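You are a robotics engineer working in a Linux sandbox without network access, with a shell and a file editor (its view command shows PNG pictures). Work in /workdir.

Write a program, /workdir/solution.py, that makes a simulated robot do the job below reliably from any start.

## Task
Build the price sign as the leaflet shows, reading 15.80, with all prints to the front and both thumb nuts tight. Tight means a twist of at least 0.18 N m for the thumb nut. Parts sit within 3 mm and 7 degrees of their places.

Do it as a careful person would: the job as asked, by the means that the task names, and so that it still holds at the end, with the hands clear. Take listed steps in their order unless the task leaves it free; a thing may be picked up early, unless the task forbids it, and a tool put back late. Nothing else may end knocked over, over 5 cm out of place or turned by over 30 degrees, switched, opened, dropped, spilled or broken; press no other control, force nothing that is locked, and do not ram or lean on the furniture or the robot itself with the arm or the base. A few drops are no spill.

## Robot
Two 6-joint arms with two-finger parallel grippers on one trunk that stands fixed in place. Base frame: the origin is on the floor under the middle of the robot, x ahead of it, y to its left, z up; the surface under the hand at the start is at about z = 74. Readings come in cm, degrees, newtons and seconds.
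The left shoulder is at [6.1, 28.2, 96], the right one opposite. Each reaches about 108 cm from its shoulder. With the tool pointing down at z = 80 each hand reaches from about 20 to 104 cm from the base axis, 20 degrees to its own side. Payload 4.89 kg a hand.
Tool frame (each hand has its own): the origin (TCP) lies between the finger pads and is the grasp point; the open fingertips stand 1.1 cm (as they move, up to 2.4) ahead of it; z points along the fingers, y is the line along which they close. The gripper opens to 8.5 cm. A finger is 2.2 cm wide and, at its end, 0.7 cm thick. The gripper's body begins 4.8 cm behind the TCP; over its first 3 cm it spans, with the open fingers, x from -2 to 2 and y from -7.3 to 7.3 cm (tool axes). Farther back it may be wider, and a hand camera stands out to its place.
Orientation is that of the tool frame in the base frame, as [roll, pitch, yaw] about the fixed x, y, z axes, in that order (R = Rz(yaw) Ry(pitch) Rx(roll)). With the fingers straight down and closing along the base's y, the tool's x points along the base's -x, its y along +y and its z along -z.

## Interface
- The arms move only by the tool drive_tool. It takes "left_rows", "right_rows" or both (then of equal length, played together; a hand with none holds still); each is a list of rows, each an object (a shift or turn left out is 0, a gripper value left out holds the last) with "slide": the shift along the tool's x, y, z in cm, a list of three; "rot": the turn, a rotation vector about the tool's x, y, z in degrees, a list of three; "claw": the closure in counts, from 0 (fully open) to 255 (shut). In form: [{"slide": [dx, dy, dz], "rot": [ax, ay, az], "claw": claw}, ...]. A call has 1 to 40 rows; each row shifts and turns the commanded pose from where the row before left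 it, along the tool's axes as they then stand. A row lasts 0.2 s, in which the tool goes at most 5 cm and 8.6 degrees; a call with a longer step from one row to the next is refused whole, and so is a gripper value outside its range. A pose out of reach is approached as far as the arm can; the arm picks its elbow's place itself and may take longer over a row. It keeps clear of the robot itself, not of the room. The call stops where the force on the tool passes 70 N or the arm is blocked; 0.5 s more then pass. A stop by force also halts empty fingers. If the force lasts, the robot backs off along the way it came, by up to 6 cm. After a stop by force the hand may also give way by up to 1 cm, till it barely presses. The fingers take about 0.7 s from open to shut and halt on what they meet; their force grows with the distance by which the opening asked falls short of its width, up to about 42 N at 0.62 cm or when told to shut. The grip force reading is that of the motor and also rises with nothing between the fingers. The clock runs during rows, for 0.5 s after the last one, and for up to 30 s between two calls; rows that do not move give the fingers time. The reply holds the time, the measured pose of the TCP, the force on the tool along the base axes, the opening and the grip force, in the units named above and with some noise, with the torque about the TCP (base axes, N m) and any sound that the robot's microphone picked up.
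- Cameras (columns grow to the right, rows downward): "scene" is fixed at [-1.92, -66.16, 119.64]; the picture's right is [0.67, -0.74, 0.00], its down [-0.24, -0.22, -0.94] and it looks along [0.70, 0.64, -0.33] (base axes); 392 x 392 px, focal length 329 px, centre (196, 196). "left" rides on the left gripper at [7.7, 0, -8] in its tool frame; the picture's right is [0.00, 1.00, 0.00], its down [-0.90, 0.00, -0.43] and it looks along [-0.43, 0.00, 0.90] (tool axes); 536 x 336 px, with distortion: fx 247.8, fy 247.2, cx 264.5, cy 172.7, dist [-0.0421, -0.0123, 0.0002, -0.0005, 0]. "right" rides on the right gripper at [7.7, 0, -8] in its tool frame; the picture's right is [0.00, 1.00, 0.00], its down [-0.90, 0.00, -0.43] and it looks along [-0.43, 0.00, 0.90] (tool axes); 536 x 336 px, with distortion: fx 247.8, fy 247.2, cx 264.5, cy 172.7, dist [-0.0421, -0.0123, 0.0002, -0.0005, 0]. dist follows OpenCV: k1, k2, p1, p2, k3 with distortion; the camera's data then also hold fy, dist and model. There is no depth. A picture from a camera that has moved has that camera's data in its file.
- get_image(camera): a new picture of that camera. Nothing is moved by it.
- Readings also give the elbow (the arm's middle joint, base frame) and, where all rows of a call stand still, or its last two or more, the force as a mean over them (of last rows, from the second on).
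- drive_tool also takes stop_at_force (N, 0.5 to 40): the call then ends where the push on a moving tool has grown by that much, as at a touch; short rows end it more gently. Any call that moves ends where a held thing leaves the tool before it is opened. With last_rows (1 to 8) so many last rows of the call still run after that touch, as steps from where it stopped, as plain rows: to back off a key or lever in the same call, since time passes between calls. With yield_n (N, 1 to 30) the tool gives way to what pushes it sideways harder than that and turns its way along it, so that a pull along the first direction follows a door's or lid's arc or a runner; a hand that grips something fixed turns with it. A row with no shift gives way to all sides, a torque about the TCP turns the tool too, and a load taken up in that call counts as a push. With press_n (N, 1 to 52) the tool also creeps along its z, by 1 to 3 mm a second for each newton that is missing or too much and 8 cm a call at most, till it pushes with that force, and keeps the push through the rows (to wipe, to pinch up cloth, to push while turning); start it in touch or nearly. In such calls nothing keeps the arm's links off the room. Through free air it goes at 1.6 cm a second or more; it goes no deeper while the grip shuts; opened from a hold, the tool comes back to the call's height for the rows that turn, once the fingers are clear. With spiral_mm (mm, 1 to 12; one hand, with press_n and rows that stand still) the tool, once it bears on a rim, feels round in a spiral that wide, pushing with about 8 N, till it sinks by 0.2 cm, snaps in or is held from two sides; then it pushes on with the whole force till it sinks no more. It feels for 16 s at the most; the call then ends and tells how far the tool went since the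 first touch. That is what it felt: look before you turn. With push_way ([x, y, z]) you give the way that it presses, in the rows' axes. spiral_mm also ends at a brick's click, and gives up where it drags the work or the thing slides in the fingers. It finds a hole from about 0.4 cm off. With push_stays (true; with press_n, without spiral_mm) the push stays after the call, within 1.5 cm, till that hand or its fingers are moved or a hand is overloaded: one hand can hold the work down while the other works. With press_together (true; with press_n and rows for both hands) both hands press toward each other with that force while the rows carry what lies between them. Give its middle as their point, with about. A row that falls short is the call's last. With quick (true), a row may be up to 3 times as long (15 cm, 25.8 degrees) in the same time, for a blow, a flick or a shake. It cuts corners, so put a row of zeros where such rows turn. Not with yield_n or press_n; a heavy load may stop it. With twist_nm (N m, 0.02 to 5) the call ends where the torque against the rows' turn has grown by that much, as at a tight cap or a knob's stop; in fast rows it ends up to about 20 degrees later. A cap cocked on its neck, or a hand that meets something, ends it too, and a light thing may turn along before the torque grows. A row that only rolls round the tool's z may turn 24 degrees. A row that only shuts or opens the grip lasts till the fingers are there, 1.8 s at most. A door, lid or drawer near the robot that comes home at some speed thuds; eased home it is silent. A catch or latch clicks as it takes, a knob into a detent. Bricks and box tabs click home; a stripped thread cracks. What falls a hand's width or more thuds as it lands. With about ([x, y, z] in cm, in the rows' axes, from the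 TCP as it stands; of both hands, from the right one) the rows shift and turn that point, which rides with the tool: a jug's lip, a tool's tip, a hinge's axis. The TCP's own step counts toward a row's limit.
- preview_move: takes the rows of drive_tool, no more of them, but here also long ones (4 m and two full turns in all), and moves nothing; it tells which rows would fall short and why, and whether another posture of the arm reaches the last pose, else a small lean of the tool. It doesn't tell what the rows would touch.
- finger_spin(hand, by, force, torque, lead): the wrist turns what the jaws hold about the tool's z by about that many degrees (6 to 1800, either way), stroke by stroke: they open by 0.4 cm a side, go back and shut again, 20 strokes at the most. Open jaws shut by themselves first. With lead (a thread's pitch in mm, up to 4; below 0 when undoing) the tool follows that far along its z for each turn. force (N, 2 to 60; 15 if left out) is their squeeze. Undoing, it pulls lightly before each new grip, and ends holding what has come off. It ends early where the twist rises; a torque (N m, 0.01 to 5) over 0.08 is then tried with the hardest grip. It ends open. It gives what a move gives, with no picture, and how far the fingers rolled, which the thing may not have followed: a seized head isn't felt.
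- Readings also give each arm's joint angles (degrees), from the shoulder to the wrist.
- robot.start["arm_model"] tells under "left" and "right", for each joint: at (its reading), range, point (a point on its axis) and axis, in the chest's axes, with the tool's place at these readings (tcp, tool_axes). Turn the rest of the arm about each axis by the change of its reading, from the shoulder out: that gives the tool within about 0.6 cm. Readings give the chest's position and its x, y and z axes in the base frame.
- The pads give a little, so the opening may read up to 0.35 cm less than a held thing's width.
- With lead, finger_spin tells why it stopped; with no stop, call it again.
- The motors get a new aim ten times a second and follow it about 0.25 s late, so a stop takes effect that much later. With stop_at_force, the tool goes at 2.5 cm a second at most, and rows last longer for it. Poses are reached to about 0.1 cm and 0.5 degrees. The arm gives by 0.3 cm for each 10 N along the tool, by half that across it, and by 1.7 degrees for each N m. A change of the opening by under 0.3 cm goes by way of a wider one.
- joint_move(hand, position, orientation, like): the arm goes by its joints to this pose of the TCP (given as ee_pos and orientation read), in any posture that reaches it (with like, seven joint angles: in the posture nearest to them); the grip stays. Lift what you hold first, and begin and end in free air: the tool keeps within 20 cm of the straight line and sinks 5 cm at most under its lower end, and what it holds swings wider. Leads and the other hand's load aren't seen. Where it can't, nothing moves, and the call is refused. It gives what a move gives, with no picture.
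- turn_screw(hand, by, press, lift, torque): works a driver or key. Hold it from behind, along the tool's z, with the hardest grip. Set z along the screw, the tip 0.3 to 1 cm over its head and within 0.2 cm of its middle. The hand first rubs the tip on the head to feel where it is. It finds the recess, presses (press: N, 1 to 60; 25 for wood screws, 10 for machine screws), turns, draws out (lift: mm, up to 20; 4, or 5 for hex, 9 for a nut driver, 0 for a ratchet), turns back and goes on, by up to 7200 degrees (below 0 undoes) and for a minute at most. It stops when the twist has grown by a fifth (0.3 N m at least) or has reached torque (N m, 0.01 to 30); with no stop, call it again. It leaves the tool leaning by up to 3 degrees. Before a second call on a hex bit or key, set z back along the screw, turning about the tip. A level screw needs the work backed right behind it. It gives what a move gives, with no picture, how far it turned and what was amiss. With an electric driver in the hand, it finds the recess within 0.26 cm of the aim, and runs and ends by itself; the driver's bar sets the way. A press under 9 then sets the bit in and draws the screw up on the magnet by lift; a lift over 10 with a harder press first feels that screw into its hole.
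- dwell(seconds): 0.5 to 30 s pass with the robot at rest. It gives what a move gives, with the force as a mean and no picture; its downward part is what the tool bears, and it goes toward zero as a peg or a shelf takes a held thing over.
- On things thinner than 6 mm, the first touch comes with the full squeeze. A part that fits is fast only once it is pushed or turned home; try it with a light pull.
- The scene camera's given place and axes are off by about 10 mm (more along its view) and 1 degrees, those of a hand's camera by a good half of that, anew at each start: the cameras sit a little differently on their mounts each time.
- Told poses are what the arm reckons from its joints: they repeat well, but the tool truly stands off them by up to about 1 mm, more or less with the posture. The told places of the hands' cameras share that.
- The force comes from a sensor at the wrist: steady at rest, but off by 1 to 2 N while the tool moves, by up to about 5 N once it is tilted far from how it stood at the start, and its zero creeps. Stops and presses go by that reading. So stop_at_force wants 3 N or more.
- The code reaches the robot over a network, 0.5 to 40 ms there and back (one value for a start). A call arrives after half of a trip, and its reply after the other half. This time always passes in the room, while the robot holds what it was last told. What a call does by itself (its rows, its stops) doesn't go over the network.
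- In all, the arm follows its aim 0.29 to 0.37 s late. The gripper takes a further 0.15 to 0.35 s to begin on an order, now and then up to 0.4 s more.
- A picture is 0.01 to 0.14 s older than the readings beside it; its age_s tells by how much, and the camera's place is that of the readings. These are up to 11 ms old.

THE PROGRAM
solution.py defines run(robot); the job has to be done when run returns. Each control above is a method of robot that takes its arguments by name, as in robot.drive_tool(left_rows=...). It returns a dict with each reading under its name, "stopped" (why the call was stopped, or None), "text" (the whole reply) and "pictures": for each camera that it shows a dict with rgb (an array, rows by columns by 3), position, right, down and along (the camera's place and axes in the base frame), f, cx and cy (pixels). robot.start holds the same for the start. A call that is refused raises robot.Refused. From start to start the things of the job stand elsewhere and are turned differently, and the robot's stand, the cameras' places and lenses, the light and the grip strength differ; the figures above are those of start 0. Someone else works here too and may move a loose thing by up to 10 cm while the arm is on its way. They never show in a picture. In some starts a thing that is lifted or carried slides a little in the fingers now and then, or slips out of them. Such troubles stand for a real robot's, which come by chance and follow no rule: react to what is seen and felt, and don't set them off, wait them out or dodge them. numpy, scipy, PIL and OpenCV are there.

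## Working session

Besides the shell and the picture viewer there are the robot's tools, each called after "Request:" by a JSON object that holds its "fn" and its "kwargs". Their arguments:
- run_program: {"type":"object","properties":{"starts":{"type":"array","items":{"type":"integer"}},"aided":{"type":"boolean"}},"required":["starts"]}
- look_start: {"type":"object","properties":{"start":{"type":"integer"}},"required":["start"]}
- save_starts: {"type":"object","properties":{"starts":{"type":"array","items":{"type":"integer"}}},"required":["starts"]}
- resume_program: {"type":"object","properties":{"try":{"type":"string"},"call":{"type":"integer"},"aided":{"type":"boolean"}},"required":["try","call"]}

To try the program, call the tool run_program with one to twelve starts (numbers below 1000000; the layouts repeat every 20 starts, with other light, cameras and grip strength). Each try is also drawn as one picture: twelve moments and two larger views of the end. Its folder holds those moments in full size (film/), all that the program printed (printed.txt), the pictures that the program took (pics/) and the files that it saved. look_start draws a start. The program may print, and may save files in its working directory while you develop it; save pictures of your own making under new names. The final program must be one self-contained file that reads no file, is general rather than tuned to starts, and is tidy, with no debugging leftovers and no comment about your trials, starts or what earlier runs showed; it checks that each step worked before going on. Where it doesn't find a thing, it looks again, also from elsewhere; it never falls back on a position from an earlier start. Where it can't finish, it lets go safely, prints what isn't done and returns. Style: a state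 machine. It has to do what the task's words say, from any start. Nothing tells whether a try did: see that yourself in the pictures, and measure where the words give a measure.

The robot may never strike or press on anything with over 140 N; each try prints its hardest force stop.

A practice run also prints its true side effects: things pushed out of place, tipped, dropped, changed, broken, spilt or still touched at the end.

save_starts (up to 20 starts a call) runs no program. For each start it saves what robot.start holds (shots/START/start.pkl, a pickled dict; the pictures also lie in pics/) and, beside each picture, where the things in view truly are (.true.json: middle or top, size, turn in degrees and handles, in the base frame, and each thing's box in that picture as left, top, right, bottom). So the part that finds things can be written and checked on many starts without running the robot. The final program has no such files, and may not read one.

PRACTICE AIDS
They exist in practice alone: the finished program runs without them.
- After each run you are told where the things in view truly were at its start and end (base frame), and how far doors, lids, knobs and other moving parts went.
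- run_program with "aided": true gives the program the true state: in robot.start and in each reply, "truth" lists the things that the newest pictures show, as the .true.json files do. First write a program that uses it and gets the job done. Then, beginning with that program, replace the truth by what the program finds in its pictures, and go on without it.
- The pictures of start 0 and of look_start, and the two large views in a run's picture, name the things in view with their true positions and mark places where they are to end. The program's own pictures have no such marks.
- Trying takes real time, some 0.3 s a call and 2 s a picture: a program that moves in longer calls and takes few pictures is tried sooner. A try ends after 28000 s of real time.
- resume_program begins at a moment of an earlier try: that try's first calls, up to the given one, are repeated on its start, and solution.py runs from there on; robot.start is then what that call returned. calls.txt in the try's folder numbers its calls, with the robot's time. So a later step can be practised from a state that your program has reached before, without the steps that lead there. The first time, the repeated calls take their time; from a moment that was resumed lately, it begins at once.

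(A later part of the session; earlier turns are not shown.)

```bash
cd /workdir; cat src/g_scene.py src/f_map.py
```

```text
# ---------------------------------------------------------------- what stands where

SHAPES = {'base': base_solids, 'post': post_solids, 'bar': bar_solids, 'board': board_solids, 'rail': rail_solids,
          'nut': nut_solids, 'star': star_solids, 'leaflet': leaflet_solids, 'post rack': post_holder_solids,
          'tile rack': lambda: rack_solids(26, 0.92), 'board rack': lambda: rack_solids(24, 0.5),
          'star rack': lambda: rack_solids(9, 0.5)}
LOADS = {'tile rack': [('tile', x, 0) for x in RACK_SLOTS], 'post rack': [('post', -3.5, 0), ('post', 3.5, 180)],
         'board rack': [('board', 0, 0)], 'star rack': [('star', 0, 0)]}
PATCHES = {
    'base': [Patch('orange', 1.5, both(30.3), both(8.9)), Patch('plain', 1.5, both(10), both(1.1, -3.4), None)],
    'rail': [Patch('orange', 1.2, both(29.2), both(2.4))],
    'bar': [Patch('dark', 1.2, both(24.4), both(1.8)), Patch('plain', 1.2, both(24.4), both(6), None)],
    'nut': [Patch('dark', 1.2, both(2.1), both(2.1)), Patch('plain', 1.2, both(6), both(6), None)],
    'tile rack': [Patch('wood', 2.0, both(26), both(4.4))],
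    'star rack': [Patch('wood', 2.0, both(9), both(4.4))],
    'board rack': [Patch('wood', 2.0, both(24), both(4.4))],
    'post rack': [Patch('wood', 0.8, both(12), both(6))],
    'leaflet': [Patch('white', 0.8, both(42), (0.2, 1.4), None), Patch('table', 0, both(42), (-2.5, -0.6), None),
                Patch('white', 4, both(42), (-1, 5))],
}
RIDER_PATCHES = {'tile': ('print', 2.0), 'star': ('red', 6.0), 'board': ('cool', 24.0)}
KIT = ('base', 'leaflet', 'tile rack', 'tile rack', 'star rack', 'board rack', 'post rack', 'rail', 'bar', 'nut', 'nut')
LEAST_MATCH = {'base': 0.27, 'leaflet': 0.14, 'tile rack': 0.45, 'star rack': 0.48, 'board rack': 0.27,
               'post rack': 0.28, 'rail': 0.5, 'bar': 0.52, 'nut': 0.68}
ON_TABLE = spread(1.5, 1.5, 0.03, 0.03, 0.03, 8)
SURE = 0.46
STILL = (0, 1)


class Thing(Body):
    """A part, a rack or the base. What stands in a carrier moves with it."""

    def __init__(self, kind, pose, carrier=None):
        self.kind, self.carrier, self.placed, self.home = kind, carrier, False, None
        self.name = 'unread' if kind == 'tile' else kind
        super().__init__(tile_solids(self.name) if kind == 'tile' else SHAPES[kind](), pose)

    def label(self, name):
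        if self.kind == 'tile':
            self.name, self.solids = name, tile_solids(name)

    @property
    def height(self):
        return bounds(self.solids)[1][2]

    @property
    def root(self):
        return self.carrier or self


class Scene:
    """The things found so far, and the walls."""

    def __init__(self):
        self.things, self.left_edge = [], 80.0

    @property
    def back_edge(self):
        """The table reaches at least as far as the leaflet's stand."""
        return min([t.pose[0, 3] + 21 for t in self.every('leaflet')] + [115.0])

    def walls(self):
        return [Body([box('unknown', (-60, 160), (0, 30), (0, 220))], shift(y=self.left_edge)),
                Body([box('unknown', (0, 30), (-160, 160), (0, 220))], shift(x=self.back_edge))]

    def map(self, views):
        return Map(views, (24, self.back_edge - 4), (-56, self.left_edge - 1))

    def every(self, kind):
        return [t for t in self.things if t.kind == kind]

    def riders(self, thing):
        return [t for t in self.things if t.carrier is thing]

    def whole(self, thing):
        """The thing and what stands in it, as one body."""
        extra = [s.moved(inv(thing.pose) @ t.pose) for t in self.riders(thing) for s in t.solids]
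        return Body(thing.solids + extra, thing.pose)

    def move(self, thing, pose):
        for rider in self.riders(thing):
            rider.pose = pose @ inv(thing.pose) @ rider.pose
        thing.pose = pose

    def around(self, thing):
        """What else may hide the thing in a picture."""
        return [t for t in self.things
                if thing not in (t, t.carrier) and np.linalg.norm(t.pose[:2, 3] - thing.pose[:2, 3]) < 35]

    def refine(self, thing, views, reach):
        """Fit a thing that is within reach (cm) of its pose to the views; gives the share of confirmed edges."""
        body, others = self.whole(thing), self.around(thing)
        length = np.ptp(bounds(thing.solids), axis=0)[0]
        swing = STILL if thing.kind == 'nut' else (min(12, 70 * reach / length), 9)
        snap(body, views, others, step_grid((reach, 17), (reach, 17), STILL, STILL, STILL, swing))
        fit = Fit(views, {body: ON_TABLE}, others, reaches=(4, 2.5))
        self.move(thing, planar(*body.pose[:2, 3], TABLE_HEIGHT, yaw_of(body.pose)))
        return fit.support(body)

    def confirm(self, thing, view):
        """Touch up a thing's pose if the view shows it about there; else leave it and give False."""
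        was, body = thing.pose, self.whole(thing)
        fit = Fit([view], {body: spread(0.15, 0.15, 0.03, 0.03, 0.03, 0.4)}, self.around(thing), reaches=(4, 2.5))
        self.move(thing, planar(*body.pose[:2, 3], TABLE_HEIGHT, yaw_of(body.pose)))
        note('confirm', fit.support(body))
        if fit.support(body) > SURE or self.refine(thing, [view], 1.0) > SURE:
            return True
        self.move(thing, was)
        return False

    def align(self, views, thing):
        """Correct the views' poses by a thing whose pose is taken as right."""
        Fit(views, {}, self.around(thing), [self.whole(thing)], slip=spread(0.15, 0.15, 0.1, 0.2, 0.2, 0.3),
            reaches=(4, 2.5))

    def measure(self, part, views, steps, allowed):
        """The share of a part's edges that the views confirm, and its pose relative to where it is taken to be."""
        body, others = Body(part.solids, part.pose), self.around(part)
        snap(body, views, others, steps)
        fit = Fit(views, {body: allowed}, others, reaches=(3, 2))
        return fit.share(body), inv(part.pose) @ body.pose

    def post_lean(self, post, views):
        """How far a post's top stands off its place, along the sign."""
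        miss = self.measure(post, views, step_grid(STILL, STILL, STILL, STILL, (2.5, 11), STILL),
                            spread(0.05, 0.05, 0.05, 0.3, 1.5, 2))[1]
        return apply(miss, (0, 0, STUD_HEIGHT))[0] * (post.pose[:3, 0] @ post.carrier.pose[:3, 0])

    def free_place(self, part, near):
        """A pose on the table with room all round the part, as close as may be to the given one."""
        others = Obstacles(self.things + self.walls(), TABLE_HEIGHT)
        places = [planar(x, y, TABLE_HEIGHT, yaw_of(near)) for x in range(34, 76, 3) for y in range(-36, 37, 3)]

        def merit(place):
            room = others.clearance(body_balls(Body(part.solids, place)))
            return min(room, 11.0) - 0.05 * np.linalg.norm(place[:2, 3] - near[:2, 3])

        return max(places, key=merit)

    def patches(self, thing):
        patches = list(PATCHES[thing.kind])
        for rider in self.riders(thing):
            if rider.kind in RIDER_PATCHES and not rider.placed:
                tint, width = RIDER_PATCHES[rider.kind]
                patches.append(Patch(tint, 6.0, both(width, (inv(thing.pose) @ rider.pose)[0, 3]), both(0.7), None, True))
        return patches

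    def vacant(self, thing, x, y):
        """Where on a grid the thing's middle could be without lying in another thing."""
        free = np.ones(x.shape, bool)
        for other in self.things:
            if other is not thing and other.carrier is None:
                low, high = bounds(other.solids)
                local = apply(inv(other.pose), np.stack([x, y, np.full_like(x, TABLE_HEIGHT)], -1))[..., :2]
                free &= (np.maximum(low[:2] - local, local - high[:2]) > 0.9).any(-1)
        return free

    def locate(self, thing, area, yaws, strictness=1.0, within=999.0):
        """Look for the thing in the mapped area and put it at the best match. False if nothing matches."""
        was, matches = thing.pose, []

        def allowed(x, y):
            return self.vacant(thing, x, y) & (np.hypot(x - was[0, 3], y - was[1, 3]) < within)

        for score, pose in area.search(self.patches(thing), yaws, 7 if thing.kind == 'leaflet' else 3, 3.0, allowed):
            if not matches or score > 0.7 * matches[0][1]:
                self.move(thing, pose)
                support = self.refine(thing, area.views, 2.0)
                vacant = self.vacant(thing, *thing.pose[:2, 3:]).all()
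                matches.append((score * (support + 0.25) * vacant, score, thing.pose, support))
        best = max(matches, key=lambda match: match[0])
        thing.matches = matches
        found = best[0] > strictness * LEAST_MATCH[thing.kind]
        self.move(thing, best[2] if found else was)
        return found

    def discover(self, kind, area, strictness=1.0):
        """Add a thing of that kind, with what stands in it, if the area shows one."""
        thing = Thing(kind, np.eye(4))
        new = [thing] + [Thing(part, planar(x, 0, RACK_FLOOR, yaw), thing) for part, x, yaw in LOADS.get(kind, [])]
        self.things += new
        yaws = {'base': range(-180, 180, 3), 'nut': (0,), 'leaflet': range(-120, -59, 3)}.get(kind, range(-180, 0, 3))
        if not self.locate(thing, area, yaws, strictness):
            self.things = [t for t in self.things if t not in new]

    def missing(self):
        kinds = list(KIT)
        for thing in self.things:
            if thing.kind in kinds:
                kinds.remove(thing.kind)
        return kinds


# ---------------------------------------------------------------- prints and grooves

SEGMENTS = {'a': (both(1.65), both(0.5, 6.2)), 'g': (both(1.65), both(0.5, 4.15)), 'd': (both(1.65), both(0.5, 2.1)),
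            'f': (both(0.5, -0.92), (4.25, 6.0)), 'b': (both(0.5, 0.92), (4.25, 6.0)),
            'e': (both(0.5, -0.92), (2.3, 4.05)), 'c': (both(0.5, 0.92), (2.3, 4.05)),
            'i': (both(0.45), (2.35, 6.0)), 'p': (both(0.65), both(0.65, 2.2))}
GLYPHS = {'0': 'abcdef', '1': 'i', '2': 'abdeg', '3': 'abcdg', '4': 'bcfg', '5': 'acdfg', '6': 'acdefg', '7': 'abc',
          '8': 'abcdefg', '9': 'abcdfg', '.': 'p', None: ''}


def face(view, part, xs, zs, y):
    """The colours on an upright plane of a part, in cells of a millimetre."""
    x, z = np.meshgrid(np.arange(*xs, 0.1), np.arange(*zs, 0.1))
    return view.sample(view.pixels(apply(part.pose, np.stack([x, np.full_like(x, y), z], -1))))


def redness(rgb):
    return ramp(rgb[..., 1] / (rgb[..., 0] + 10), 0.75, 0.35)


def glyph_picture(name):
    x, z = np.meshgrid(np.arange(-1.3, 1.31, 0.1), np.arange(1.7, 6.61, 0.1))
    picture = np.zeros_like(x)
    for xs, zs in (SEGMENTS[key] for key in GLYPHS[name]):
        picture[(x > xs[0]) & (x < xs[1]) & (z > zs[0]) & (z < zs[1])] = 1
    return cv2.GaussianBlur(picture, (0, 0), 0.8)


def read_tile(rgb):
    """What is printed on a tile's face, given with a margin; None if nothing can be read."""
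    ink = redness(rgb)
    if ink.mean() > 0.52:
        return 'unit' if (ink[8:-8, 8:-8] < 0.4).mean() > 0.05 else None

    def misfit(name):
        picture = glyph_picture(name)
        windows = np.lib.stride_tricks.sliding_window_view(ink, picture.shape).reshape(-1, *picture.shape)
        return min(np.abs(cv2.GaussianBlur(window - picture, (0, 0), 1.5)).max() for window in windows)

    misfits = {name: misfit(name) for name in GLYPHS}
    best, second = sorted(misfits, key=misfits.get)[:2]
    note('misfits', best, misfits[best], second, misfits[second])
    return best if misfits[best] < 0.85 * misfits[second] else None


def read_front(view, part):
    """The name of a tile, the board or the star if the view shows its print on the front, else None."""
    if part.kind == 'tile':
        return read_tile(face(view, part, (-1.7, 1.71), (1.3, 7.01), -0.4))
    if part.kind == 'board':
        note('teal', tints(face(view, part, both(22), (2, 6.5), -0.2))['teal'].mean())
        return 'board' if tints(face(view, part, both(22), (2, 6.5), -0.2))['teal'].mean() > 0.15 else None
    note('red', tints(face(view, part, both(3.6), (4.4, 6.0), -0.2))['red'].mean())
    return 'star' if tints(face(view, part, both(3.6), (4.4, 6.0), -0.2))['red'].mean() < 0.6 else None


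def groove_turn(views, post):
    """By how much to turn a post's frame to have its x toward the groove, which shows dark on its top."""
    spot = np.array([(x, y, POST_HEIGHT) for x in (0.62, 0.75, 0.88) for y in (-0.25, 0, 0.25)])
    levels = []
    for angle in (0, 90, 180, 270):
        points, seen = apply(post.pose @ turn('z', angle), spot), []
        for view in views:
            eye = view.pose[:3, 3]
            hiding = [(post.pose, post.solids[-1])] + [(view.tool, s) for s in view.masks]
            seen += list(view.sample(view.pixels(points)).mean(1)[cast(eye, points - eye, hiding)[0] > 1])
        levels.append(np.median(seen) if len(seen) > 3 else np.nan)
    note('groove', np.array(levels))
    darkest = int(np.nanargmin(levels))
    return 90 * darkest if levels[darkest] < 0.6 * levels[0] else 0


# ---------------------------------------------------------------- finding things on the table

def open_sight(view):
    """1 where the picture shows the room, 0 where it shows the hand itself."""
    width, height = view.camera.size
    grid = np.stack(np.meshgrid(np.arange(2, width, 4), np.arange(2, height, 4)), -1)
    depth = cast(view.pose[:3, 3], view.rays(grid.reshape(-1, 2)), [(view.tool, s) for s in view.masks])[0]
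    free = cv2.erode(np.isinf(depth).reshape(grid.shape[:2]).astype(np.uint8), np.ones((3, 3)))
    return cv2.resize(free, (width, height), interpolation=cv2.INTER_NEAREST).astype(np.float32)


def ramp(value, low, high):
    return np.clip((value - low) / (high - low), 0, 1)


def tints(rgb):
    """How much each pixel, balanced on the table's colour, looks like each of the kit's colours (0 to 1)."""
    r, g, b = np.moveaxis(rgb, -1, 0)
    total = r + g + b + 20
    warm, ruddy = (r - b) / total - 0.045, (r - g) / total - 0.016
    depth, hue = np.hypot(warm, ruddy), np.degrees(np.arctan2(ruddy, warm))

    def around(middle, width):
        return ramp(np.abs(hue - middle), width + 5, width)

    yellow, red = ramp(depth, 0.08, 0.22) * around(-2, 12), ramp(depth, 0.12, 0.35) * around(52, 11)
    plain = ramp(depth, 0.2, 0.11)
    return {'orange': ramp(depth, 0.2, 0.4) * around(31, 6), 'yellow': yellow, 'red': red,
            'print': np.maximum(ramp(depth, 0.15, 0.3) * around(25, 38) * (1 - around(28, 4)), yellow),
            'brass': ramp(depth, 0.05, 0.13) * around(8, 11), 'steel': ramp(-warm, 0.03, 0.06),
            'wood': ramp(depth, 0.04, 0.11) * ramp(depth, 0.36, 0.28) * around(22, 9),
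            'teal': ramp(-ruddy, 0.04, 0.12), 'cool': ramp(-warm, 0.015, 0.04), 'plain': plain,
            'white': ramp(-warm, 0.015, 0.035) * ramp(total, 330, 430) * plain, 'table': ramp(depth, 0.04, 0.02),
            'dark': ramp(total, 370, 250) * plain * ramp(-warm, 0.0, 0.03)}


def table_colour(views):
    """The colour that the table has in these views."""
    return np.median(np.vstack([v.sample(pixels)[v.camera.inside(pixels) & (v.sample(pixels, open_sight(v)) > 0.9)]
                                for v in views for pixels in [v.pixels(TABLE_SPOTS)]]), 0)


TABLE_SPOTS = np.array([(x, y, TABLE_HEIGHT) for x in range(30, 80, 2) for y in range(-50, 52, 2)], float)


class Patch:
    """A rectangle at height z that should have a tint, which a ring round it (from that far out) should lack.
    An upright one is a cut through a face that need not show in every view."""

    def __init__(self, tint, z, xs, ys, ring=0.5, upright=False):
        self.tint, self.z, self.xs, self.ys, self.ring, self.upright = tint, z, xs, ys, ring, upright

    def kernel(self, yaw, cell):
        reach = np.hypot(np.abs(self.xs).max(), np.abs(self.ys).max()) + (self.ring or 0) + 2
        ticks = np.arange(-int(reach / cell), int(reach / cell) + 1) * cell
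        c, s = np.cos(np.radians(yaw)), np.sin(np.radians(yaw))
        x, y = c * ticks + s * ticks[:, None], c * ticks[:, None] - s * ticks
        outside = np.maximum(np.maximum(self.xs[0] - x, x - self.xs[1]), np.maximum(self.ys[0] - y, y - self.ys[1]))
        inner = ramp(outside, cell / 2, -cell / 2)
        if self.ring is None:
            return (inner / inner.sum()).astype(np.float32)
        ring = ramp(np.abs(outside - self.ring - 0.6), 0.6 + cell / 2, 0.6 - cell / 2)
        return (inner / inner.sum() - ring / ring.sum()).astype(np.float32)


class Map:
    """What several views show of a stretch of the table, laid out as seen from above."""

    def __init__(self, views, xs, ys, cell=0.4):
        self.views, self.cell = views, cell
        self.xs, self.ys = np.arange(*xs, cell), np.arange(*ys, cell)
        self.sights = [open_sight(v) for v in views]
        self.tints = [tints(cv2.GaussianBlur(v.rgb, (0, 0), 0.8)) for v in views]
        self.levels = {}

    def layer(self, tint, z, power=1):
        """The mean of a tint over the level z above the table; masked where no view shows it.
        A higher power favours the views that show the tint."""
        if z not in self.levels:
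            x, y = np.meshgrid(self.xs, self.ys)
            points = np.stack([x, y, np.full_like(x, TABLE_HEIGHT + z)], -1)
            self.levels[z] = []
            for view, sight in zip(self.views, self.sights):
                pixels = view.pixels(points).astype(np.float32)
                nearness = (40 / np.linalg.norm(points - view.pose[:3, 3], axis=2)) ** 2
                self.levels[z].append((pixels, cv2.remap(sight, pixels, None, cv2.INTER_NEAREST) * nearness))
        total = sum(cv2.remap(image[tint], pixels, None, cv2.INTER_LINEAR) ** power * weight
                    for image, (pixels, weight) in zip(self.tints, self.levels[z]))
        weights = sum(weight for _, weight in self.levels[z])
        return np.ma.array((total / np.maximum(weights, 1e-3)) ** (1 / power), np.float32, mask=weights < 1e-3)

    def search(self, patches, yaws, count=1, apart=5.0, allowed=None):
        """The best places for a pattern of patches, as (score, pose on the table)."""
        layers = [self.layer(p.tint, p.z, 3 if p.upright else 1).filled(0) for p in patches]
        best, turned = np.full(layers[0].shape, -1.0), np.zeros(layers[0].shape)
        for yaw in yaws:
            scores = [cv2.filter2D(layer, -1, p.kernel(yaw, self.cell), borderType=cv2.BORDER_CONSTANT)
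                      for p, layer in zip(patches, layers)]
            score = np.prod(np.maximum(scores, 0.02), 0) ** (1 / len(patches))
            turned[score > best] = yaw
            best = np.maximum(best, score)
        x, y = np.meshgrid(self.xs, self.ys)
        if allowed is not None:
            best[~allowed(x, y)] = -1
        found = []
        for _ in range(count):
            k = np.unravel_index(best.argmax(), best.shape)
            found.append((float(best[k]), planar(x[k], y[k], TABLE_HEIGHT, turned[k])))
            best[np.hypot(x - x[k], y - y[k]) < apart] = -1
        return found


def left_edge(views):
    """The y at which the table ends on the left, where a wall may stand; far away if no edge shows."""
    area = Map(views, (30, 95), (25, 90))
    steps = np.convolve(np.ma.diff(np.ma.median(area.layer('cool', 0.0), axis=1)).filled(0), np.ones(5), 'same')
    return float(area.ys[steps.argmax()]) if steps.max() > 0.25 else 90.0
```

```bash
cd /workdir; cat src/h_stray.py src/k_pinch.py src/z_dev.py drops.py
```

```text
# ---------------------------------------------------------------- a part that has fallen

TINT_OF = {'black': 'dark', 'hole': 'dark', 'white': 'cool', 'teal': 'cool', 'mirror': 'steel'}
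PRINTED = ('tile', 'star', 'board')
ROUGH_CLIMB = ((24, 2.0), (12, 1.0), (6, 0.4))
FINE_CLIMB = ((100, 1.2), (50, 0.6), (20, 0.3), (8, 0.15))


def skin(solids, count):
    """About count spots on the surface of a part: their places, their areas as vectors along the normals,
    and their materials. A print counts as what it is printed on."""
    low, high = bounds(solids)
    size, plain, spots = high - low, [], []
    for s in solids:
        plain.append((np.eye(4), Solid(MATERIALS[plain[-1][1].material], s.pose, s.half, s.is_round)
                      if s.material == UNKNOWN else s))
    cell = np.sqrt(2 * (size @ np.roll(size, 1)) / count)
    for k, side in product(range(3), (-1, 1)):
        counts = np.where(np.arange(3) == k, 1, np.maximum(2, np.round(size / cell))).astype(int)
        grid = np.meshgrid(*(a + (np.arange(n) + 0.5) / n * d for a, d, n in zip(low, size, counts)))
        eye = (low + high) / 2 + 500 * side * np.eye(3)[k]
        rays = np.stack(grid, -1).reshape(-1, 3) - eye
        depth, material, normal = cast(eye, rays, plain)
        hit = np.isfinite(depth)
        normal[normal[:, k] * side < 0.1] = side * np.eye(3)[k]
        area = np.prod(size / counts) / size[k] / np.abs(normal[hit]).sum(1, keepdims=True)
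        spots.append((eye + rays[hit] * depth[hit, None], normal[hit] * area, material[hit]))
    return (np.concatenate(column) for column in zip(*spots))


class Silhouette:
    """Where several views show a part's colours that no known thing accounts for, and the poses that explain it."""

    def __init__(self, part, views, scene):
        self.part, self.views, self.scene = part, views, scene
        self.points, self.areas, self.materials = skin(part.solids, 260)
        low, high = bounds(part.solids)
        self.middle, self.half = frame((low + high) / 2), (high - low) / 2
        names, self.layer = np.unique([TINT_OF.get(MATERIALS[m], MATERIALS[m]) for m in self.materials], return_inverse=True)
        self.pictures = [self.picture(view, names) for view in views]
        self.dice = np.random.default_rng(0)

    def picture(self, view, names):
        """The view without distortion: for each tint, 1 where it is unexplained and -1 where it is lacking;
        and the depth of the known things."""
        camera, scene = view.camera, self.scene
        grid = np.stack(np.meshgrid(*map(np.arange, camera.size)), -1)
        rays = np.dstack([(grid - camera.centre) / camera.focal, np.ones(grid.shape[:2])])
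        placed = [(t.pose, s) for t in scene.things for s in t.solids
                  if s.material != UNKNOWN or t.kind in ('board', 'leaflet')]
        table = box('table', (20, scene.back_edge + 10), (-75, scene.left_edge), (70, TABLE_HEIGHT - 0.3))
        placed += [(np.eye(4), table)] + [(view.tool, s) for s in view.masks]
        depth, material, _ = cast(view.pose[:3, 3], rays[::2, ::2].reshape(-1, 3) @ view.pose[:3, :3].T, placed)
        depth, material = (a.reshape(rays[::2, ::2].shape[:2]).repeat(2, 0).repeat(2, 1) for a in (depth, material))
        shown, layers = tints(view.sample(camera.pixels(rays), cv2.GaussianBlur(view.rgb, (0, 0), 0.7))), []
        for name in names:
            tint = cv2.morphologyEx(shown[name], cv2.MORPH_CLOSE, np.ones((9, 9) if self.part.kind in PRINTED else (3, 3)))
            explained = (tints(PALETTE)[name] > 0.3)[material] | (material == UNKNOWN) | np.isinf(depth)
            explained = cv2.dilate(explained.astype(np.uint8), np.ones((7, 7)))
            layers.append(cv2.GaussianBlur(tint * (2 - explained) - 1, (0, 0), 1.0))
        return np.pad(layers, ((0, 0), (1, 1), (1, 1))), np.pad(depth, 1, constant_values=np.inf)

    def weigh(self, poses):
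        """For each pose, the picture area that agrees with it less that which doesn't, and the area in all."""
        poses = poses.astype(np.float32)
        points = poses[:, :3, :3] @ self.points.T.astype(np.float32) + poses[:, :3, 3:]
        areas = poses[:, :3, :3] @ self.areas.T.astype(np.float32)
        sizes = np.linalg.norm(self.areas, axis=1).astype(np.float32)
        telling = (self.materials != MIRROR) | (areas[:, 2] > 0.5 * sizes)
        lowest = points[:, 2].min(1) - TABLE_HEIGHT
        astray = np.maximum(np.maximum(-0.1 - lowest, lowest - 21), 0)
        score, total = np.zeros(len(poses)), np.full(len(poses), 1e-6)
        for view, (layers, depth) in zip(self.views, self.pictures):
            T, camera = view.pose.astype(np.float32), view.camera
            rays = points - T[:3, 3:]
            x, y, z = np.moveaxis(T[:3, :3].T @ rays, 1, 0)
            z = np.maximum(z, 14)
            area = np.maximum(-(areas * rays).sum(1), 0) / z ** 3 * float(camera.focal.prod())
            u, v = (np.clip(w / z * float(f) + float(c + 1.5), 0, n + 1).astype(int)
                    for w, f, c, n in zip((x, y), camera.focal, camera.centre, camera.size))
            agreement = np.where(depth[v, u] < z - 0.3, -0.1, layers[self.layer, v, u] * telling)
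            score += (area * agreement).sum(1)
            total += (area * telling).sum(1)
        return score - 0.3 * astray * total, total

    def climb(self, poses, stages):
        """Improve the poses by random steps; each stage gives how many to keep and the size (cm) of the steps."""
        middle, half = self.middle, self.half
        levers = np.r_[1, 1, 1, np.hypot(np.roll(half, 1), np.roll(half, 2)) / 1.5]
        for keep, size in stages:
            poses = poses[np.argsort(-self.weigh(poses)[0])[:keep]]
            keep = len(poses)
            for _ in range(8):
                steps = self.dice.normal(size=(keep * 16, 6)) * self.dice.random((keep * 16, 6)) * size / levers
                steps[::16] = 0
                tries = poses.repeat(16, 0) @ middle @ step_frames(steps) @ inv(middle)
                poses = tries[self.weigh(tries)[0].reshape(keep, 16).argmax(1) + 16 * np.arange(keep)]
        return poses[np.argsort(-self.weigh(poses)[0])]

    def turned(self, count):
        """Poses at the origin that are turned every way, half of them square to the table."""
        turns = Rotation.from_euler('z', self.dice.uniform(0, 7, (count, 1))) * \
            Rotation.create_group('O')[self.dice.integers(0, 24, count)]
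        steps = np.c_[np.zeros((count, 3)), turns.as_rotvec()]
        steps[::2, 3:] = Rotation.from_quat(self.dice.normal(size=(count, 4))).as_rotvec()[::2]
        return step_frames(steps)

    def guesses(self, count):
        """Poses on or a little over the table, each of which lays a spot of the part on an unexplained pixel."""
        guesses = [np.empty((0, 4, 4))]
        for view, (layers, _) in zip(self.views, self.pictures):
            pixels = np.argwhere(layers.max(0) > 0.2)[:, ::-1] - 1
            if len(pixels):
                poses, camera, eye = self.turned(count), view.camera, view.pose[:3, 3]
                rays = np.c_[(self.dice.choice(pixels, count) - camera.centre) / camera.focal, np.ones(count)]
                rays = rays @ view.pose[:3, :3].T
                upward = poses[:, 2, :3] @ self.areas.T / np.linalg.norm(self.areas, axis=1)
                telling = upward > np.where(self.materials == MIRROR, 0.5, -0.1)
                chosen = self.points[(self.dice.random(telling.shape) * telling).argmax(1)]
                spots = np.einsum('nij,nj->ni', poses[:, :3, :3], chosen)
                heights = spots[:, 2] - (poses[:, 2, :3] @ self.points.T).min(1) + 8 * self.dice.random(count) ** 3
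                depths = (TABLE_HEIGHT + heights - eye[2]) / np.minimum(rays[:, 2], -0.1)
                poses[:, :3, 3] = eye + rays * depths[:, None] - spots
                guesses.append(poses)
        return np.concatenate(guesses)

    def candidates(self, near):
        """The spots where the part may be and their merits, the likeliest first."""
        poses, matches = self.guesses(8000), []
        for _ in range(16):
            if len(poses):
                middles = (poses @ self.middle)[:, :2, 3]
                seed = middles[np.linalg.norm(middles - near[:2], axis=1).argmin()]
                local = np.linalg.norm(middles - seed, axis=1) < 8 + self.half.max()
                pose = self.climb(poses[local][:2000], ROUGH_CLIMB)[:1]
                matches.append((np.divide(*self.weigh(pose))[0], pose))
                poses = poses[~local]
        results = [self.polish(pose) for _, pose in sorted(matches, key=lambda match: -match[0])[:6]]
        return [((pose @ self.middle)[:3, 3], merit) for pose, merit in sorted(results, key=lambda r: -r[1])]

    def trace(self, spot):
        """The pose of the part, which lies about the spot, and its merit."""
        around = step_frames(np.c_[spot + self.dice.normal(size=(2000, 3)), np.zeros((2000, 3))])
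        poses = np.concatenate([around @ self.turned(2000) @ inv(self.middle), self.guesses(2000)])
        near = np.linalg.norm((poses @ self.middle)[:, :3, 3] - spot, axis=1) < 6
        return self.polish(self.climb(poses[near], FINE_CLIMB)[:4])

    def best_fit(self, starts):
        """Fit the part to the edges from each pose; gives the best result and its merit (up to 1)."""
        middle, results = self.middle, []
        solids = [s.moved(inv(middle)) for s in self.part.solids]
        for start in starts:
            body = Body(solids, start @ middle)
            fit = Fit(self.views, {body: spread(0.6, 0.6, 0.6, 8, 8, 8)}, self.scene.things, reaches=(5, 3, 2))
            results.append((body.pose @ inv(middle), fit.share(body)))
        poses, shares = map(np.array, zip(*results))
        scores, totals = self.weigh(poses)
        note('trace', shares, scores / totals.max())
        best = np.argmax(shares + 1.5 * scores / totals.max())
        return poses[best], (2 * shares[best] + scores[best] / totals[best]) / 3

    def polish(self, poses):
        """The best pose, and its merit, that the edges give from these: as they are, squared and flipped."""
        pose, _ = self.best_fit([*poses, *(squared(pose, self.points) for pose in poses)])
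        body = self.part.solids[0].pose
        for axis in 'xy':
            pose, merit = self.best_fit([pose, squared(pose, self.points), pose @ body @ turn(axis, 180) @ inv(body)])
        rest = squared(pose, self.points)
        on_table = abs(apply(rest, self.points)[:, 2].min() - TABLE_HEIGHT) < 0.01
        moved = np.linalg.norm(apply(rest, self.points) - apply(pose, self.points), axis=1).max()
        return rest if on_table and moved < 0.3 else pose, merit


def squared(pose, points):
    """The pose turned about its top till one of its axes is vertical, and set on the table if that is near."""
    k = np.abs(pose[2, :3]).argmax()
    axis, world = pose[:3, k] * np.sign(pose[2, k]), apply(pose, points)
    top = frame(world[world @ axis > np.quantile(world @ axis, 0.8) - 0.01].mean(0))
    pose = top @ frame(rot=Rotation.align_vectors([(0, 0, 1)], [axis])[0].as_matrix()) @ inv(top) @ pose
    height = apply(pose, points)[:, 2].min() - TABLE_HEIGHT
    return shift(z=-height * (height < 1.0)) @ pose


def print_on(view, part, margin=0.0):
    """The hues on the part's front."""
    width, y = (np.ptp(bounds(part.solids), axis=0)[:2] / 2).round(1)
    xs, zs = (both(3.6), (4.2, 6.4)) if part.kind == 'star' else (both(2 * width - 0.5), (1.8, 6.6))
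    rgb = face(view, part, np.add(xs, (-margin, margin + 0.01)), np.add(zs, (-margin, margin + 0.01)), -y)
    return cv2.GaussianBlur(rgb / (rgb.sum(2, keepdims=True) + 20), (0, 0), 1.2)


def orient(part, views):
    """Of the poses in which a printed part looks the same but for its print, give it the one that shows the print
    as it was read. False if none does, as when it lies on its face."""
    pose, centre, matches = part.pose, shift(z=part.height / 2), []
    for spin, flip in product((0, 180), (0,) if part.kind == 'star' else (0, 180)):
        part.pose = pose @ centre @ turn('z', spin) @ turn('y', flip) @ inv(centre)
        eyes = [apply(inv(part.pose @ centre), view.pose[:3, 3]) for view in views]
        seen = [print_on(view, part, 0.2) for view, eye in zip(views, eyes) if -eye[1] > 0.25 * np.linalg.norm(eye)]
        scores = [cv2.matchTemplate(hues, part.print, cv2.TM_CCOEFF_NORMED).max() for hues in seen
                  if hues[3:-3, 3:-3].std((0, 1)).sum() > 0.35 * part.print.std((0, 1)).sum()]
        matches.append((max(scores, default=0.0), part.pose))
    note('orient', np.array([m[0] for m in matches]))
    score, best = max(matches, key=lambda match: match[0])
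    part.pose = best if score > 0.5 else pose
    return score > 0.5


# ---------------------------------------------------------------- taking up a part as it lies

RESTS = {'tile': (0, -90, 90), 'post': (0, -90, 90), 'nut': (0, -62, 62, -90, 90), 'bar': (0, -45, 45),
         'rail': (0, -45, 45, -135, 135), 'board': (), 'star': ()}
PINCH_DEPTHS = np.r_[-6, -4.5, -3, -2, -1.5, np.arange(-1, 0.8, 0.07), 0.9, 1.2, 1.6]
PINCH_GAP = 0.9


def finger_balls(opening):
    """The hand as balls, with the very corners of its fingers."""
    tip, y = finger_tip(opening), opening / 2
    corners = [(x, y + out, tip, 0) for x in (-1.1, 0, 1.1) for out in (0, 0.7)]
    corners += [(x, y + 1.35, tip - 0.85, 0) for x in (-0.7, 0.7)]
    return np.vstack([hand_balls(opening), corners, np.multiply(corners, (1, -1, 1, 1))])


def lowest_point(solids, pose):
    """The height of the lowest point of a part."""
    heights = []
    for s in solids:
        T = pose @ s.pose
        across = np.hypot(*T[2, :2]) * s.half[0] if s.is_round else np.abs(T[2, :2]) @ s.half[:2]
        heights.append(T[2, 3] - across - abs(T[2, 2]) * s.half[2])
    return min(heights)


def on_table(part, pose):
    return shift(z=TABLE_HEIGHT - lowest_point(part.solids, pose)) @ pose


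def pinch_boxes(part):
    """The boxes across which a part can be pinched, each with the axis along which the fingers close."""
    body = part.solids[0]
    if part.kind == 'nut':
        up = inv(part.pose)[:3, 2]
        first = np.degrees(np.arctan2(up[1], up[0])) + 90
        return [(Solid('black', body.pose @ turn('z', first + more), (1.28, 0.15, 0.46)), 0)
                for more in (range(0, 180, 30) if abs(up[2]) > 0.95 else (0,))]
    boxes = [(body, k) for k in range(3) if body.half[k] < 3.7 and (k < 2 or part.kind not in ('star', 'post'))]
    if part.kind == 'star':
        boxes += [(Solid('red', shift(z=5.2) @ turn('y', angle), (3.43, 0.19, 0.95)), 0) for angle in (-15, 15)]
        boxes += [(Solid('red', shift(z=5.2), (2.4, 0.19, 3.0)), 1)]
    return boxes


class Pinch:
    """A way to take a part as it lies: the tool's pose in the part's frame, and the width between the fingers."""

    def __init__(self, hold, width, merit):
        self.hold, self.width, self.merit = hold, width, merit
        self.opening = min(width + PINCH_GAP, 8.5)

    def height_at(self, pose):
        """How far the hand, shut or open, stays over the table if the part has that pose."""
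        balls = np.vstack([finger_balls(self.width), finger_balls(self.opening)])
        return (apply(pose @ self.hold, balls[:, :3])[:, 2] - balls[:, 3]).min() - TABLE_HEIGHT


def pinches(part, others):
    """The ways in which the fingers can get round the part between the other things, best first."""
    near = [b for b in pieces(others) if Obstacles([b], 0).clearance(body_balls(part)) < 22]
    things, with_part = Obstacles(near, TABLE_HEIGHT), Obstacles(near + pieces([part]), TABLE_HEIGHT)
    centre, found = apply(part.pose, np.mean(bounds(part.solids), 0)), []
    for solid, k in pinch_boxes(part):
        T, width = part.pose @ solid.pose, 2 * solid.half[k]
        across = T[:3, k]
        if abs(across[2]) > 0.75:
            continue
        down = (across * across[2] - (0, 0, 1)) / np.hypot(*across[:2])
        level = frame(rot=np.column_stack([np.cross(across, down), across, down]))
        long, short = sorted({0, 1, 2} - {k}, key=lambda n: -solid.half[n])
        ticks = [np.arange(0.05 - h, h, 0.1) if n != k else [0] for n, h in enumerate(solid.half)]
        side = apply(T, np.stack(np.meshgrid(*ticks), -1).reshape(-1, 3))
        span = max(0.0, solid.half[long] - 1.1)
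        offsets = np.linspace(-span, span, 1 + 2 * min(4, int(span + 0.5)))
        ledge = max(0.0, solid.half[short] - 2.0) * np.sign(T[2, short])
        shut, wide = finger_balls(width), finger_balls(min(width + PINCH_GAP, 8.5))
        for offset, flip, pitch in product(offsets, (0, 180), range(-48, 49, 12)):
            spot = T[:3, 3] + offset * T[:3, long] + ledge * T[:3, short]
            tool = frame(spot) @ level @ turn('z', flip) @ turn('y', pitch) @ shift(z=-finger_tip(width))
            tools = tool @ step_frames(np.outer(PINCH_DEPTHS, np.eye(6)[2]))
            rooms = with_part.clearances(tools, wide)
            free = int(np.cumprod((rooms > 0.1) & (things.clearances(tools, shut) > 0.05)).sum())
            if free:
                x, _, z = apply(inv(tools[free - 1]), side).T
                touching = side[(np.abs(x) < 1.1) & (np.abs(z - finger_tip(width) + 1.85) < 1.85)]
                if len(touching) > 18:
                    lever = np.linalg.norm(touching.mean(0) - centre)
                    merit = min(len(touching), 90) / 90 + 2 * min(rooms[:free].min(), 0.3) - 0.04 * lever
                    found.append(Pinch(inv(part.pose) @ tools[free - 1], width, merit - 0.004 * abs(pitch)))
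    return sorted(found, key=lambda pinch: -pinch.merit)


def rests(part):
    """The poses on the table, best first, that bring a part upright or nearer to it; some it tips on from."""
    tilt = tilt_of(part.pose)
    return [on_table(part, turn('x', angle)) for angle in RESTS[part.kind] if abs(angle) < max(1, tilt - 30)]


# ======================= development harness (never part of the final program)
import pickle, time, traceback, os


class Tap:
    def __init__(self, robot, calls=0):
        self._r, self.calls, self.log, self.start = robot, calls, [], robot.start
        self.Refused, self.truth, self.clock, self.label = robot.Refused, {}, 0.0, ''
        self.note(robot.start)

    def note(self, reply):
        for t in reply.get('truth') or []:
            if isinstance(t, dict):
                self.truth.setdefault(t['name'], [])
        seen = {}
        tr = reply.get('truth')
        if isinstance(tr, dict):
            tr = tr.get('things', [])
        for t in tr or []:
            seen.setdefault(t['name'], []).append(t)
        self.seen = seen or getattr(self, 'seen', {})
        self.clock = reply.get('clock', self.clock)

    def __getattr__(self, name):
        def call(**k):
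            self.calls += 1
            t = time.time()
            r = getattr(self._r, name)(**k)
            self.note(r)
            extra = [x for x in r['text'].split('\n') if not x.startswith(('left', 'right', 'chest', 'clock', 'stopped', 'taken', 'fingers', 'strokes'))]
            if extra and name != 'get_image': note('HEARD', self.calls, extra); print('HEARD', self.calls, self.label, extra)
            self.log.append((self.calls, name, self.label, k, {a: b for a, b in r.items() if a != 'pictures'}, time.time() - t))
            return r
        return call


def dump(job, tap, name):
    class P(pickle.Pickler):
        def persistent_id(self, o):
            if o is tap: return 'robot'
            if isinstance(o, type) and globals().get(o.__name__) is o and o.__module__ == Tap.__module__: return o.__name__
            if isinstance(o, np.ndarray) and o.ndim == 3 and o.shape[0] == 336: return 'image'
    with open(name, 'wb') as f: P(f).dump(job)


def undump(name, tap):
    class U(pickle.Unpickler):
        def persistent_load(self, p):
            return tap if p == 'robot' else np.zeros((336, 536, 3), np.float32) if p == 'image' else globals()[p]
    with open(name, 'rb') as f: return U(f).load()


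NOTES = None


def note(*words):
    print('   ', *[np.round(w, 2) if isinstance(w, (float, np.ndarray)) else (w[0], round(w[1], 2)) if isinstance(w, tuple) and len(w) == 2 else w for w in words], flush=True, file=NOTES)


def brief(T):
    return np.round(np.r_[T[:3, 3], Rotation.from_matrix(T[:3, :3]).as_euler('xyz', degrees=True)], 2)


TRUE_NAMES = {'number one tile': '1', 'number five tile': '5', 'decimal point tile': '.', 'number eight tile': '8',
              'number zero tile': '0', 'unit tile': 'unit', 'number six tile': '6', 'number three tile': '3',
              'grooved post': 'post', 'middle bar': 'bar', 'name board': 'board', 'top rail': 'rail',
              'thumb nut': 'nut', 'offer star': 'star', 'sign base': 'base', 'near tile holder': 'tile rack', 'far tile holder': 'tile rack',
              'post holder': 'post rack', 'star holder': 'star rack', 'name board holder': 'board rack'}
TRUE_HEIGHT = {'post': 18.4, 'bar': 1.4, 'board': 7.2, 'rail': 2.6, 'nut': 1.6, 'star': 8.8, 'base': 4.4, 'tile': 7.0, 'post rack': 3.0}


def true_pose(t):
    return planar(t['centre'][0], t['centre'][1], t['foot_top_z'][0], t['yaw'])


def where(job, thing):
    return job.arm.pose @ job.arm.load.pose if thing not in job.scene.things and job.arm.load is not None else thing.pose


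def truth_of(job, thing):
    T = where(job, thing)
    c = apply(T, (0, 0, TRUE_HEIGHT.get(thing.kind, 2.0) / 2))
    found = [t for n, ts in job.robot.seen.items() if TRUE_NAMES.get(n) == thing.name for t in ts]
    if not found: return None
    t = min(found, key=lambda t: np.linalg.norm(np.array(t['centre']) - c))
    twins = [o for o in job.scene.things if o.name == thing.name and o is not thing]
    if any(np.linalg.norm(o.pose[:2, 3] - t['centre'][:2]) < 1.5 for o in twins): return None
    return t, (np.array(t['centre']) - c) @ T[:3, :3], 0 if thing.kind == 'nut' else wrap(t['yaw'] - yaw_of(T), 180 if thing.kind in ('bar', 'rail') or 'rack' in thing.kind else 360)


def error(job, thing):
    r = truth_of(job, thing)
    return 'err ?' if r is None else f'err {r[1][0]:.2f} {r[1][1]:.2f} {r[1][2]:.2f} yaw {r[2]:.1f} tilt {r[0]["tilt"]}'


def look(job, where):
    if job.robot.seen and LOOK:
        job.arm.look(); check(job, where)


LOOK = True


def check(job, where):
    """compare all with the truth"""
    held = job.part if job.arm.load is not None else None
    for thing in job.scene.things + ([held] if held else []):
        r = truth_of(job, thing)
        if r is None: continue
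        t, d, dy = r
        odd = np.linalg.norm(d) > (0.24 if thing is held else 0.35 if thing.placed else 0.7) or abs(dy) > 4 or t['tilt'] > (1 if thing is held else 4)
        key = np.round(d * 3).tolist() if thing is held else t['centre']
        if odd and getattr(thing, 'told', None) != key:
            thing.told = key
            line = f'EVENT {job.robot.calls} {job.robot.label} {where}: {thing.name} {"held" if thing is held else ""} {error(job, thing)} {t["foot_top_z"]} open {job.arm.opening}'
            note(line); print(line)


def dev_recover(job):
    arm, part = job.arm, job.part
    arm.look()
    t = truth_of(job, part)
    line = f'DROP {part.name} from {brief(part.pose)} to {t and t[0]["centre"]} yaw {t and t[0]["yaw"]} tilt {t and t[0]["tilt"]} {t and t[0]["foot_top_z"]}'
    note(line); print(line)
    if t is None: return 'finish'
    t = t[0]
    if t['tilt'] > 6 or t['foot_top_z'][0] > 75:
        return 'finish'
    part.pose, part.carrier = true_pose(t), part.home[0] if t['foot_top_z'][0] > 74.5 else None
    return 'choose'


def run(robot):
    np.set_printoptions(precision=2, suppress=True, linewidth=200)
    global NOTES
    NOTES = open('notes.txt', 'w')
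    t0 = time.time()
    if RESUME:
        tap = Tap(robot, int(RESUME.split('_')[-1][:-4]))
        job = undump('/workdir/runs/' + RESUME, tap)
    else:
        tap = Tap(robot)
        job = Job(tap)
    try:
        while job.state != 'end':
            tap.label = f'{job.state} {getattr(job.part, "name", "")}'
            dump(job, tap, f'state_{job.state}_{tap.calls}.pkl') if job.state in DUMP else None
            print(f'[{tap.calls}] {tap.clock:.0f}s {tap.label}', flush=True, file=NOTES)
            if STOP and STOP(job): break
            job.advance()
    except Exception:
        traceback.print_exc(file=NOTES); NOTES.flush(); print('CRASH', tap.label, traceback.format_exc().strip().split('\n')[-1])
    pickle.dump(tap.log, open('log.pkl', 'wb'))
    dump(job, tap, f'state_last_{tap.calls}.pkl')
    print('step', job.step, 'calls', tap.calls, 'pictures', sum(l[1] == 'get_image' for l in tap.log), 'real', round(time.time() - t0), 'own', round(time.time() - t0 - sum(l[-1] for l in tap.log)), 'clock', tap.clock)


import json
_Job = Job


class Job(_Job):
    """drop samples"""
    def choose(self):
        if not hasattr(self, 'order'):
            self.rng = np.random.default_rng(int(abs(self.robot.start['right_ee_pos'][0] * 100)))
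            self.order = [int(k) for k in self.rng.permutation([0, 2, 3, 5, 6, 7, 8, 9, 10, 11, 12, 13])[:8]]
            self.samples = []
        if self.part is None:
            if not self.order:
                return 'finish'
            self.step = self.order.pop()
        return _Job.choose(self)

    def carry(self):
        arm = self.arm
        path = arm.route(self.over(self.seat(self.grip.seat_yaw), self.how.hover), self.obstacles(arm))
        if path is None:
            raise Trouble('no way')
        rows = []
        k = int(self.rng.integers(0, len(path)))
        for T in path[:k + 3][:39]:
            step = frame_step(inv(arm.aim) @ T)
            rows.append({'slide': step[:3].tolist(), 'rot': np.degrees(step[3:]).tolist()})
            arm.aim = T
        rows[min(k, len(rows) - 1)]['claw'] = 40
        arm.read(self.robot.drive_tool(**{f'{arm.side}_rows': rows})); arm.aim = arm.pose
        return 'recover'

    def recover(self):
        arm, part, scene = self.arm, self.part, self.scene
        part.pose, part.carrier, arm.load = arm.pose @ arm.load.pose, None, None
        arm.open(8.5, 5)
        self.floor = TABLE_HEIGHT + min(part.height + 3, 20)
        arm.rise(max(3, self.floor + 4 - arm.pose[2, 3]))
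        first = self.robot.calls
        x, y = part.pose[:2, 3]
        found = []
        for dx, dy, yaw, lean in ((-3, -9, -10, 0), (3, 9, 10, 15)):
            self.peek((x + dx, y + dy, TABLE_HEIGHT), yaw, (43, 38, 34, 49), (lean, lean - 12), (0, 20, -20))
            found += [t for n, ts in self.robot.seen.items() if TRUE_NAMES.get(n) == part.name for t in ts
                      if not any(np.linalg.norm(apply(o.pose, (0, 0, o.height / 2)) - t['centre']) < 2 for o in scene.things if o.name == part.name)]
        if found:
            t = found[0]
            print('DROP', part.name, brief(part.pose)[:3], t['centre'], t['yaw'], t['tilt'], t['foot_top_z'])
            mid = self.robot.calls
            size = max(t['size'])
            views = [self.peek(t['centre'], yaw, [max(20, size * 1.2) + d for d in (0, 4, 9, 15)], (0, 12), (0, 25, -25)) for yaw in (-100, 0, 100)]
            dump(self, self.robot, f'state_drop_{self.robot.calls}.pkl')
            self.samples.append((first, mid, self.robot.calls, t))
            json.dump(self.samples, open('samples.json', 'w'))
            lump = Thing('nut', planar(*t['centre'][:2], TABLE_HEIGHT, t['yaw']))
            lump.kind = lump.name = 'lump'; lump.placed = True
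            w = max(t['size'][0], 2.5) if part.kind in ('bar', 'rail', 'board') else size
            lump.solids = [box('unknown', both(w), both(size if w == size and size < 20 else 7.5), (0, t['foot_top_z'][1] - 74))]
            scene.things.append(lump)
        else:
            print('LOST', part.name)
        self.part, self.floor, self.setbacks = None, TABLE_HEIGHT, 0
        return 'choose'
```

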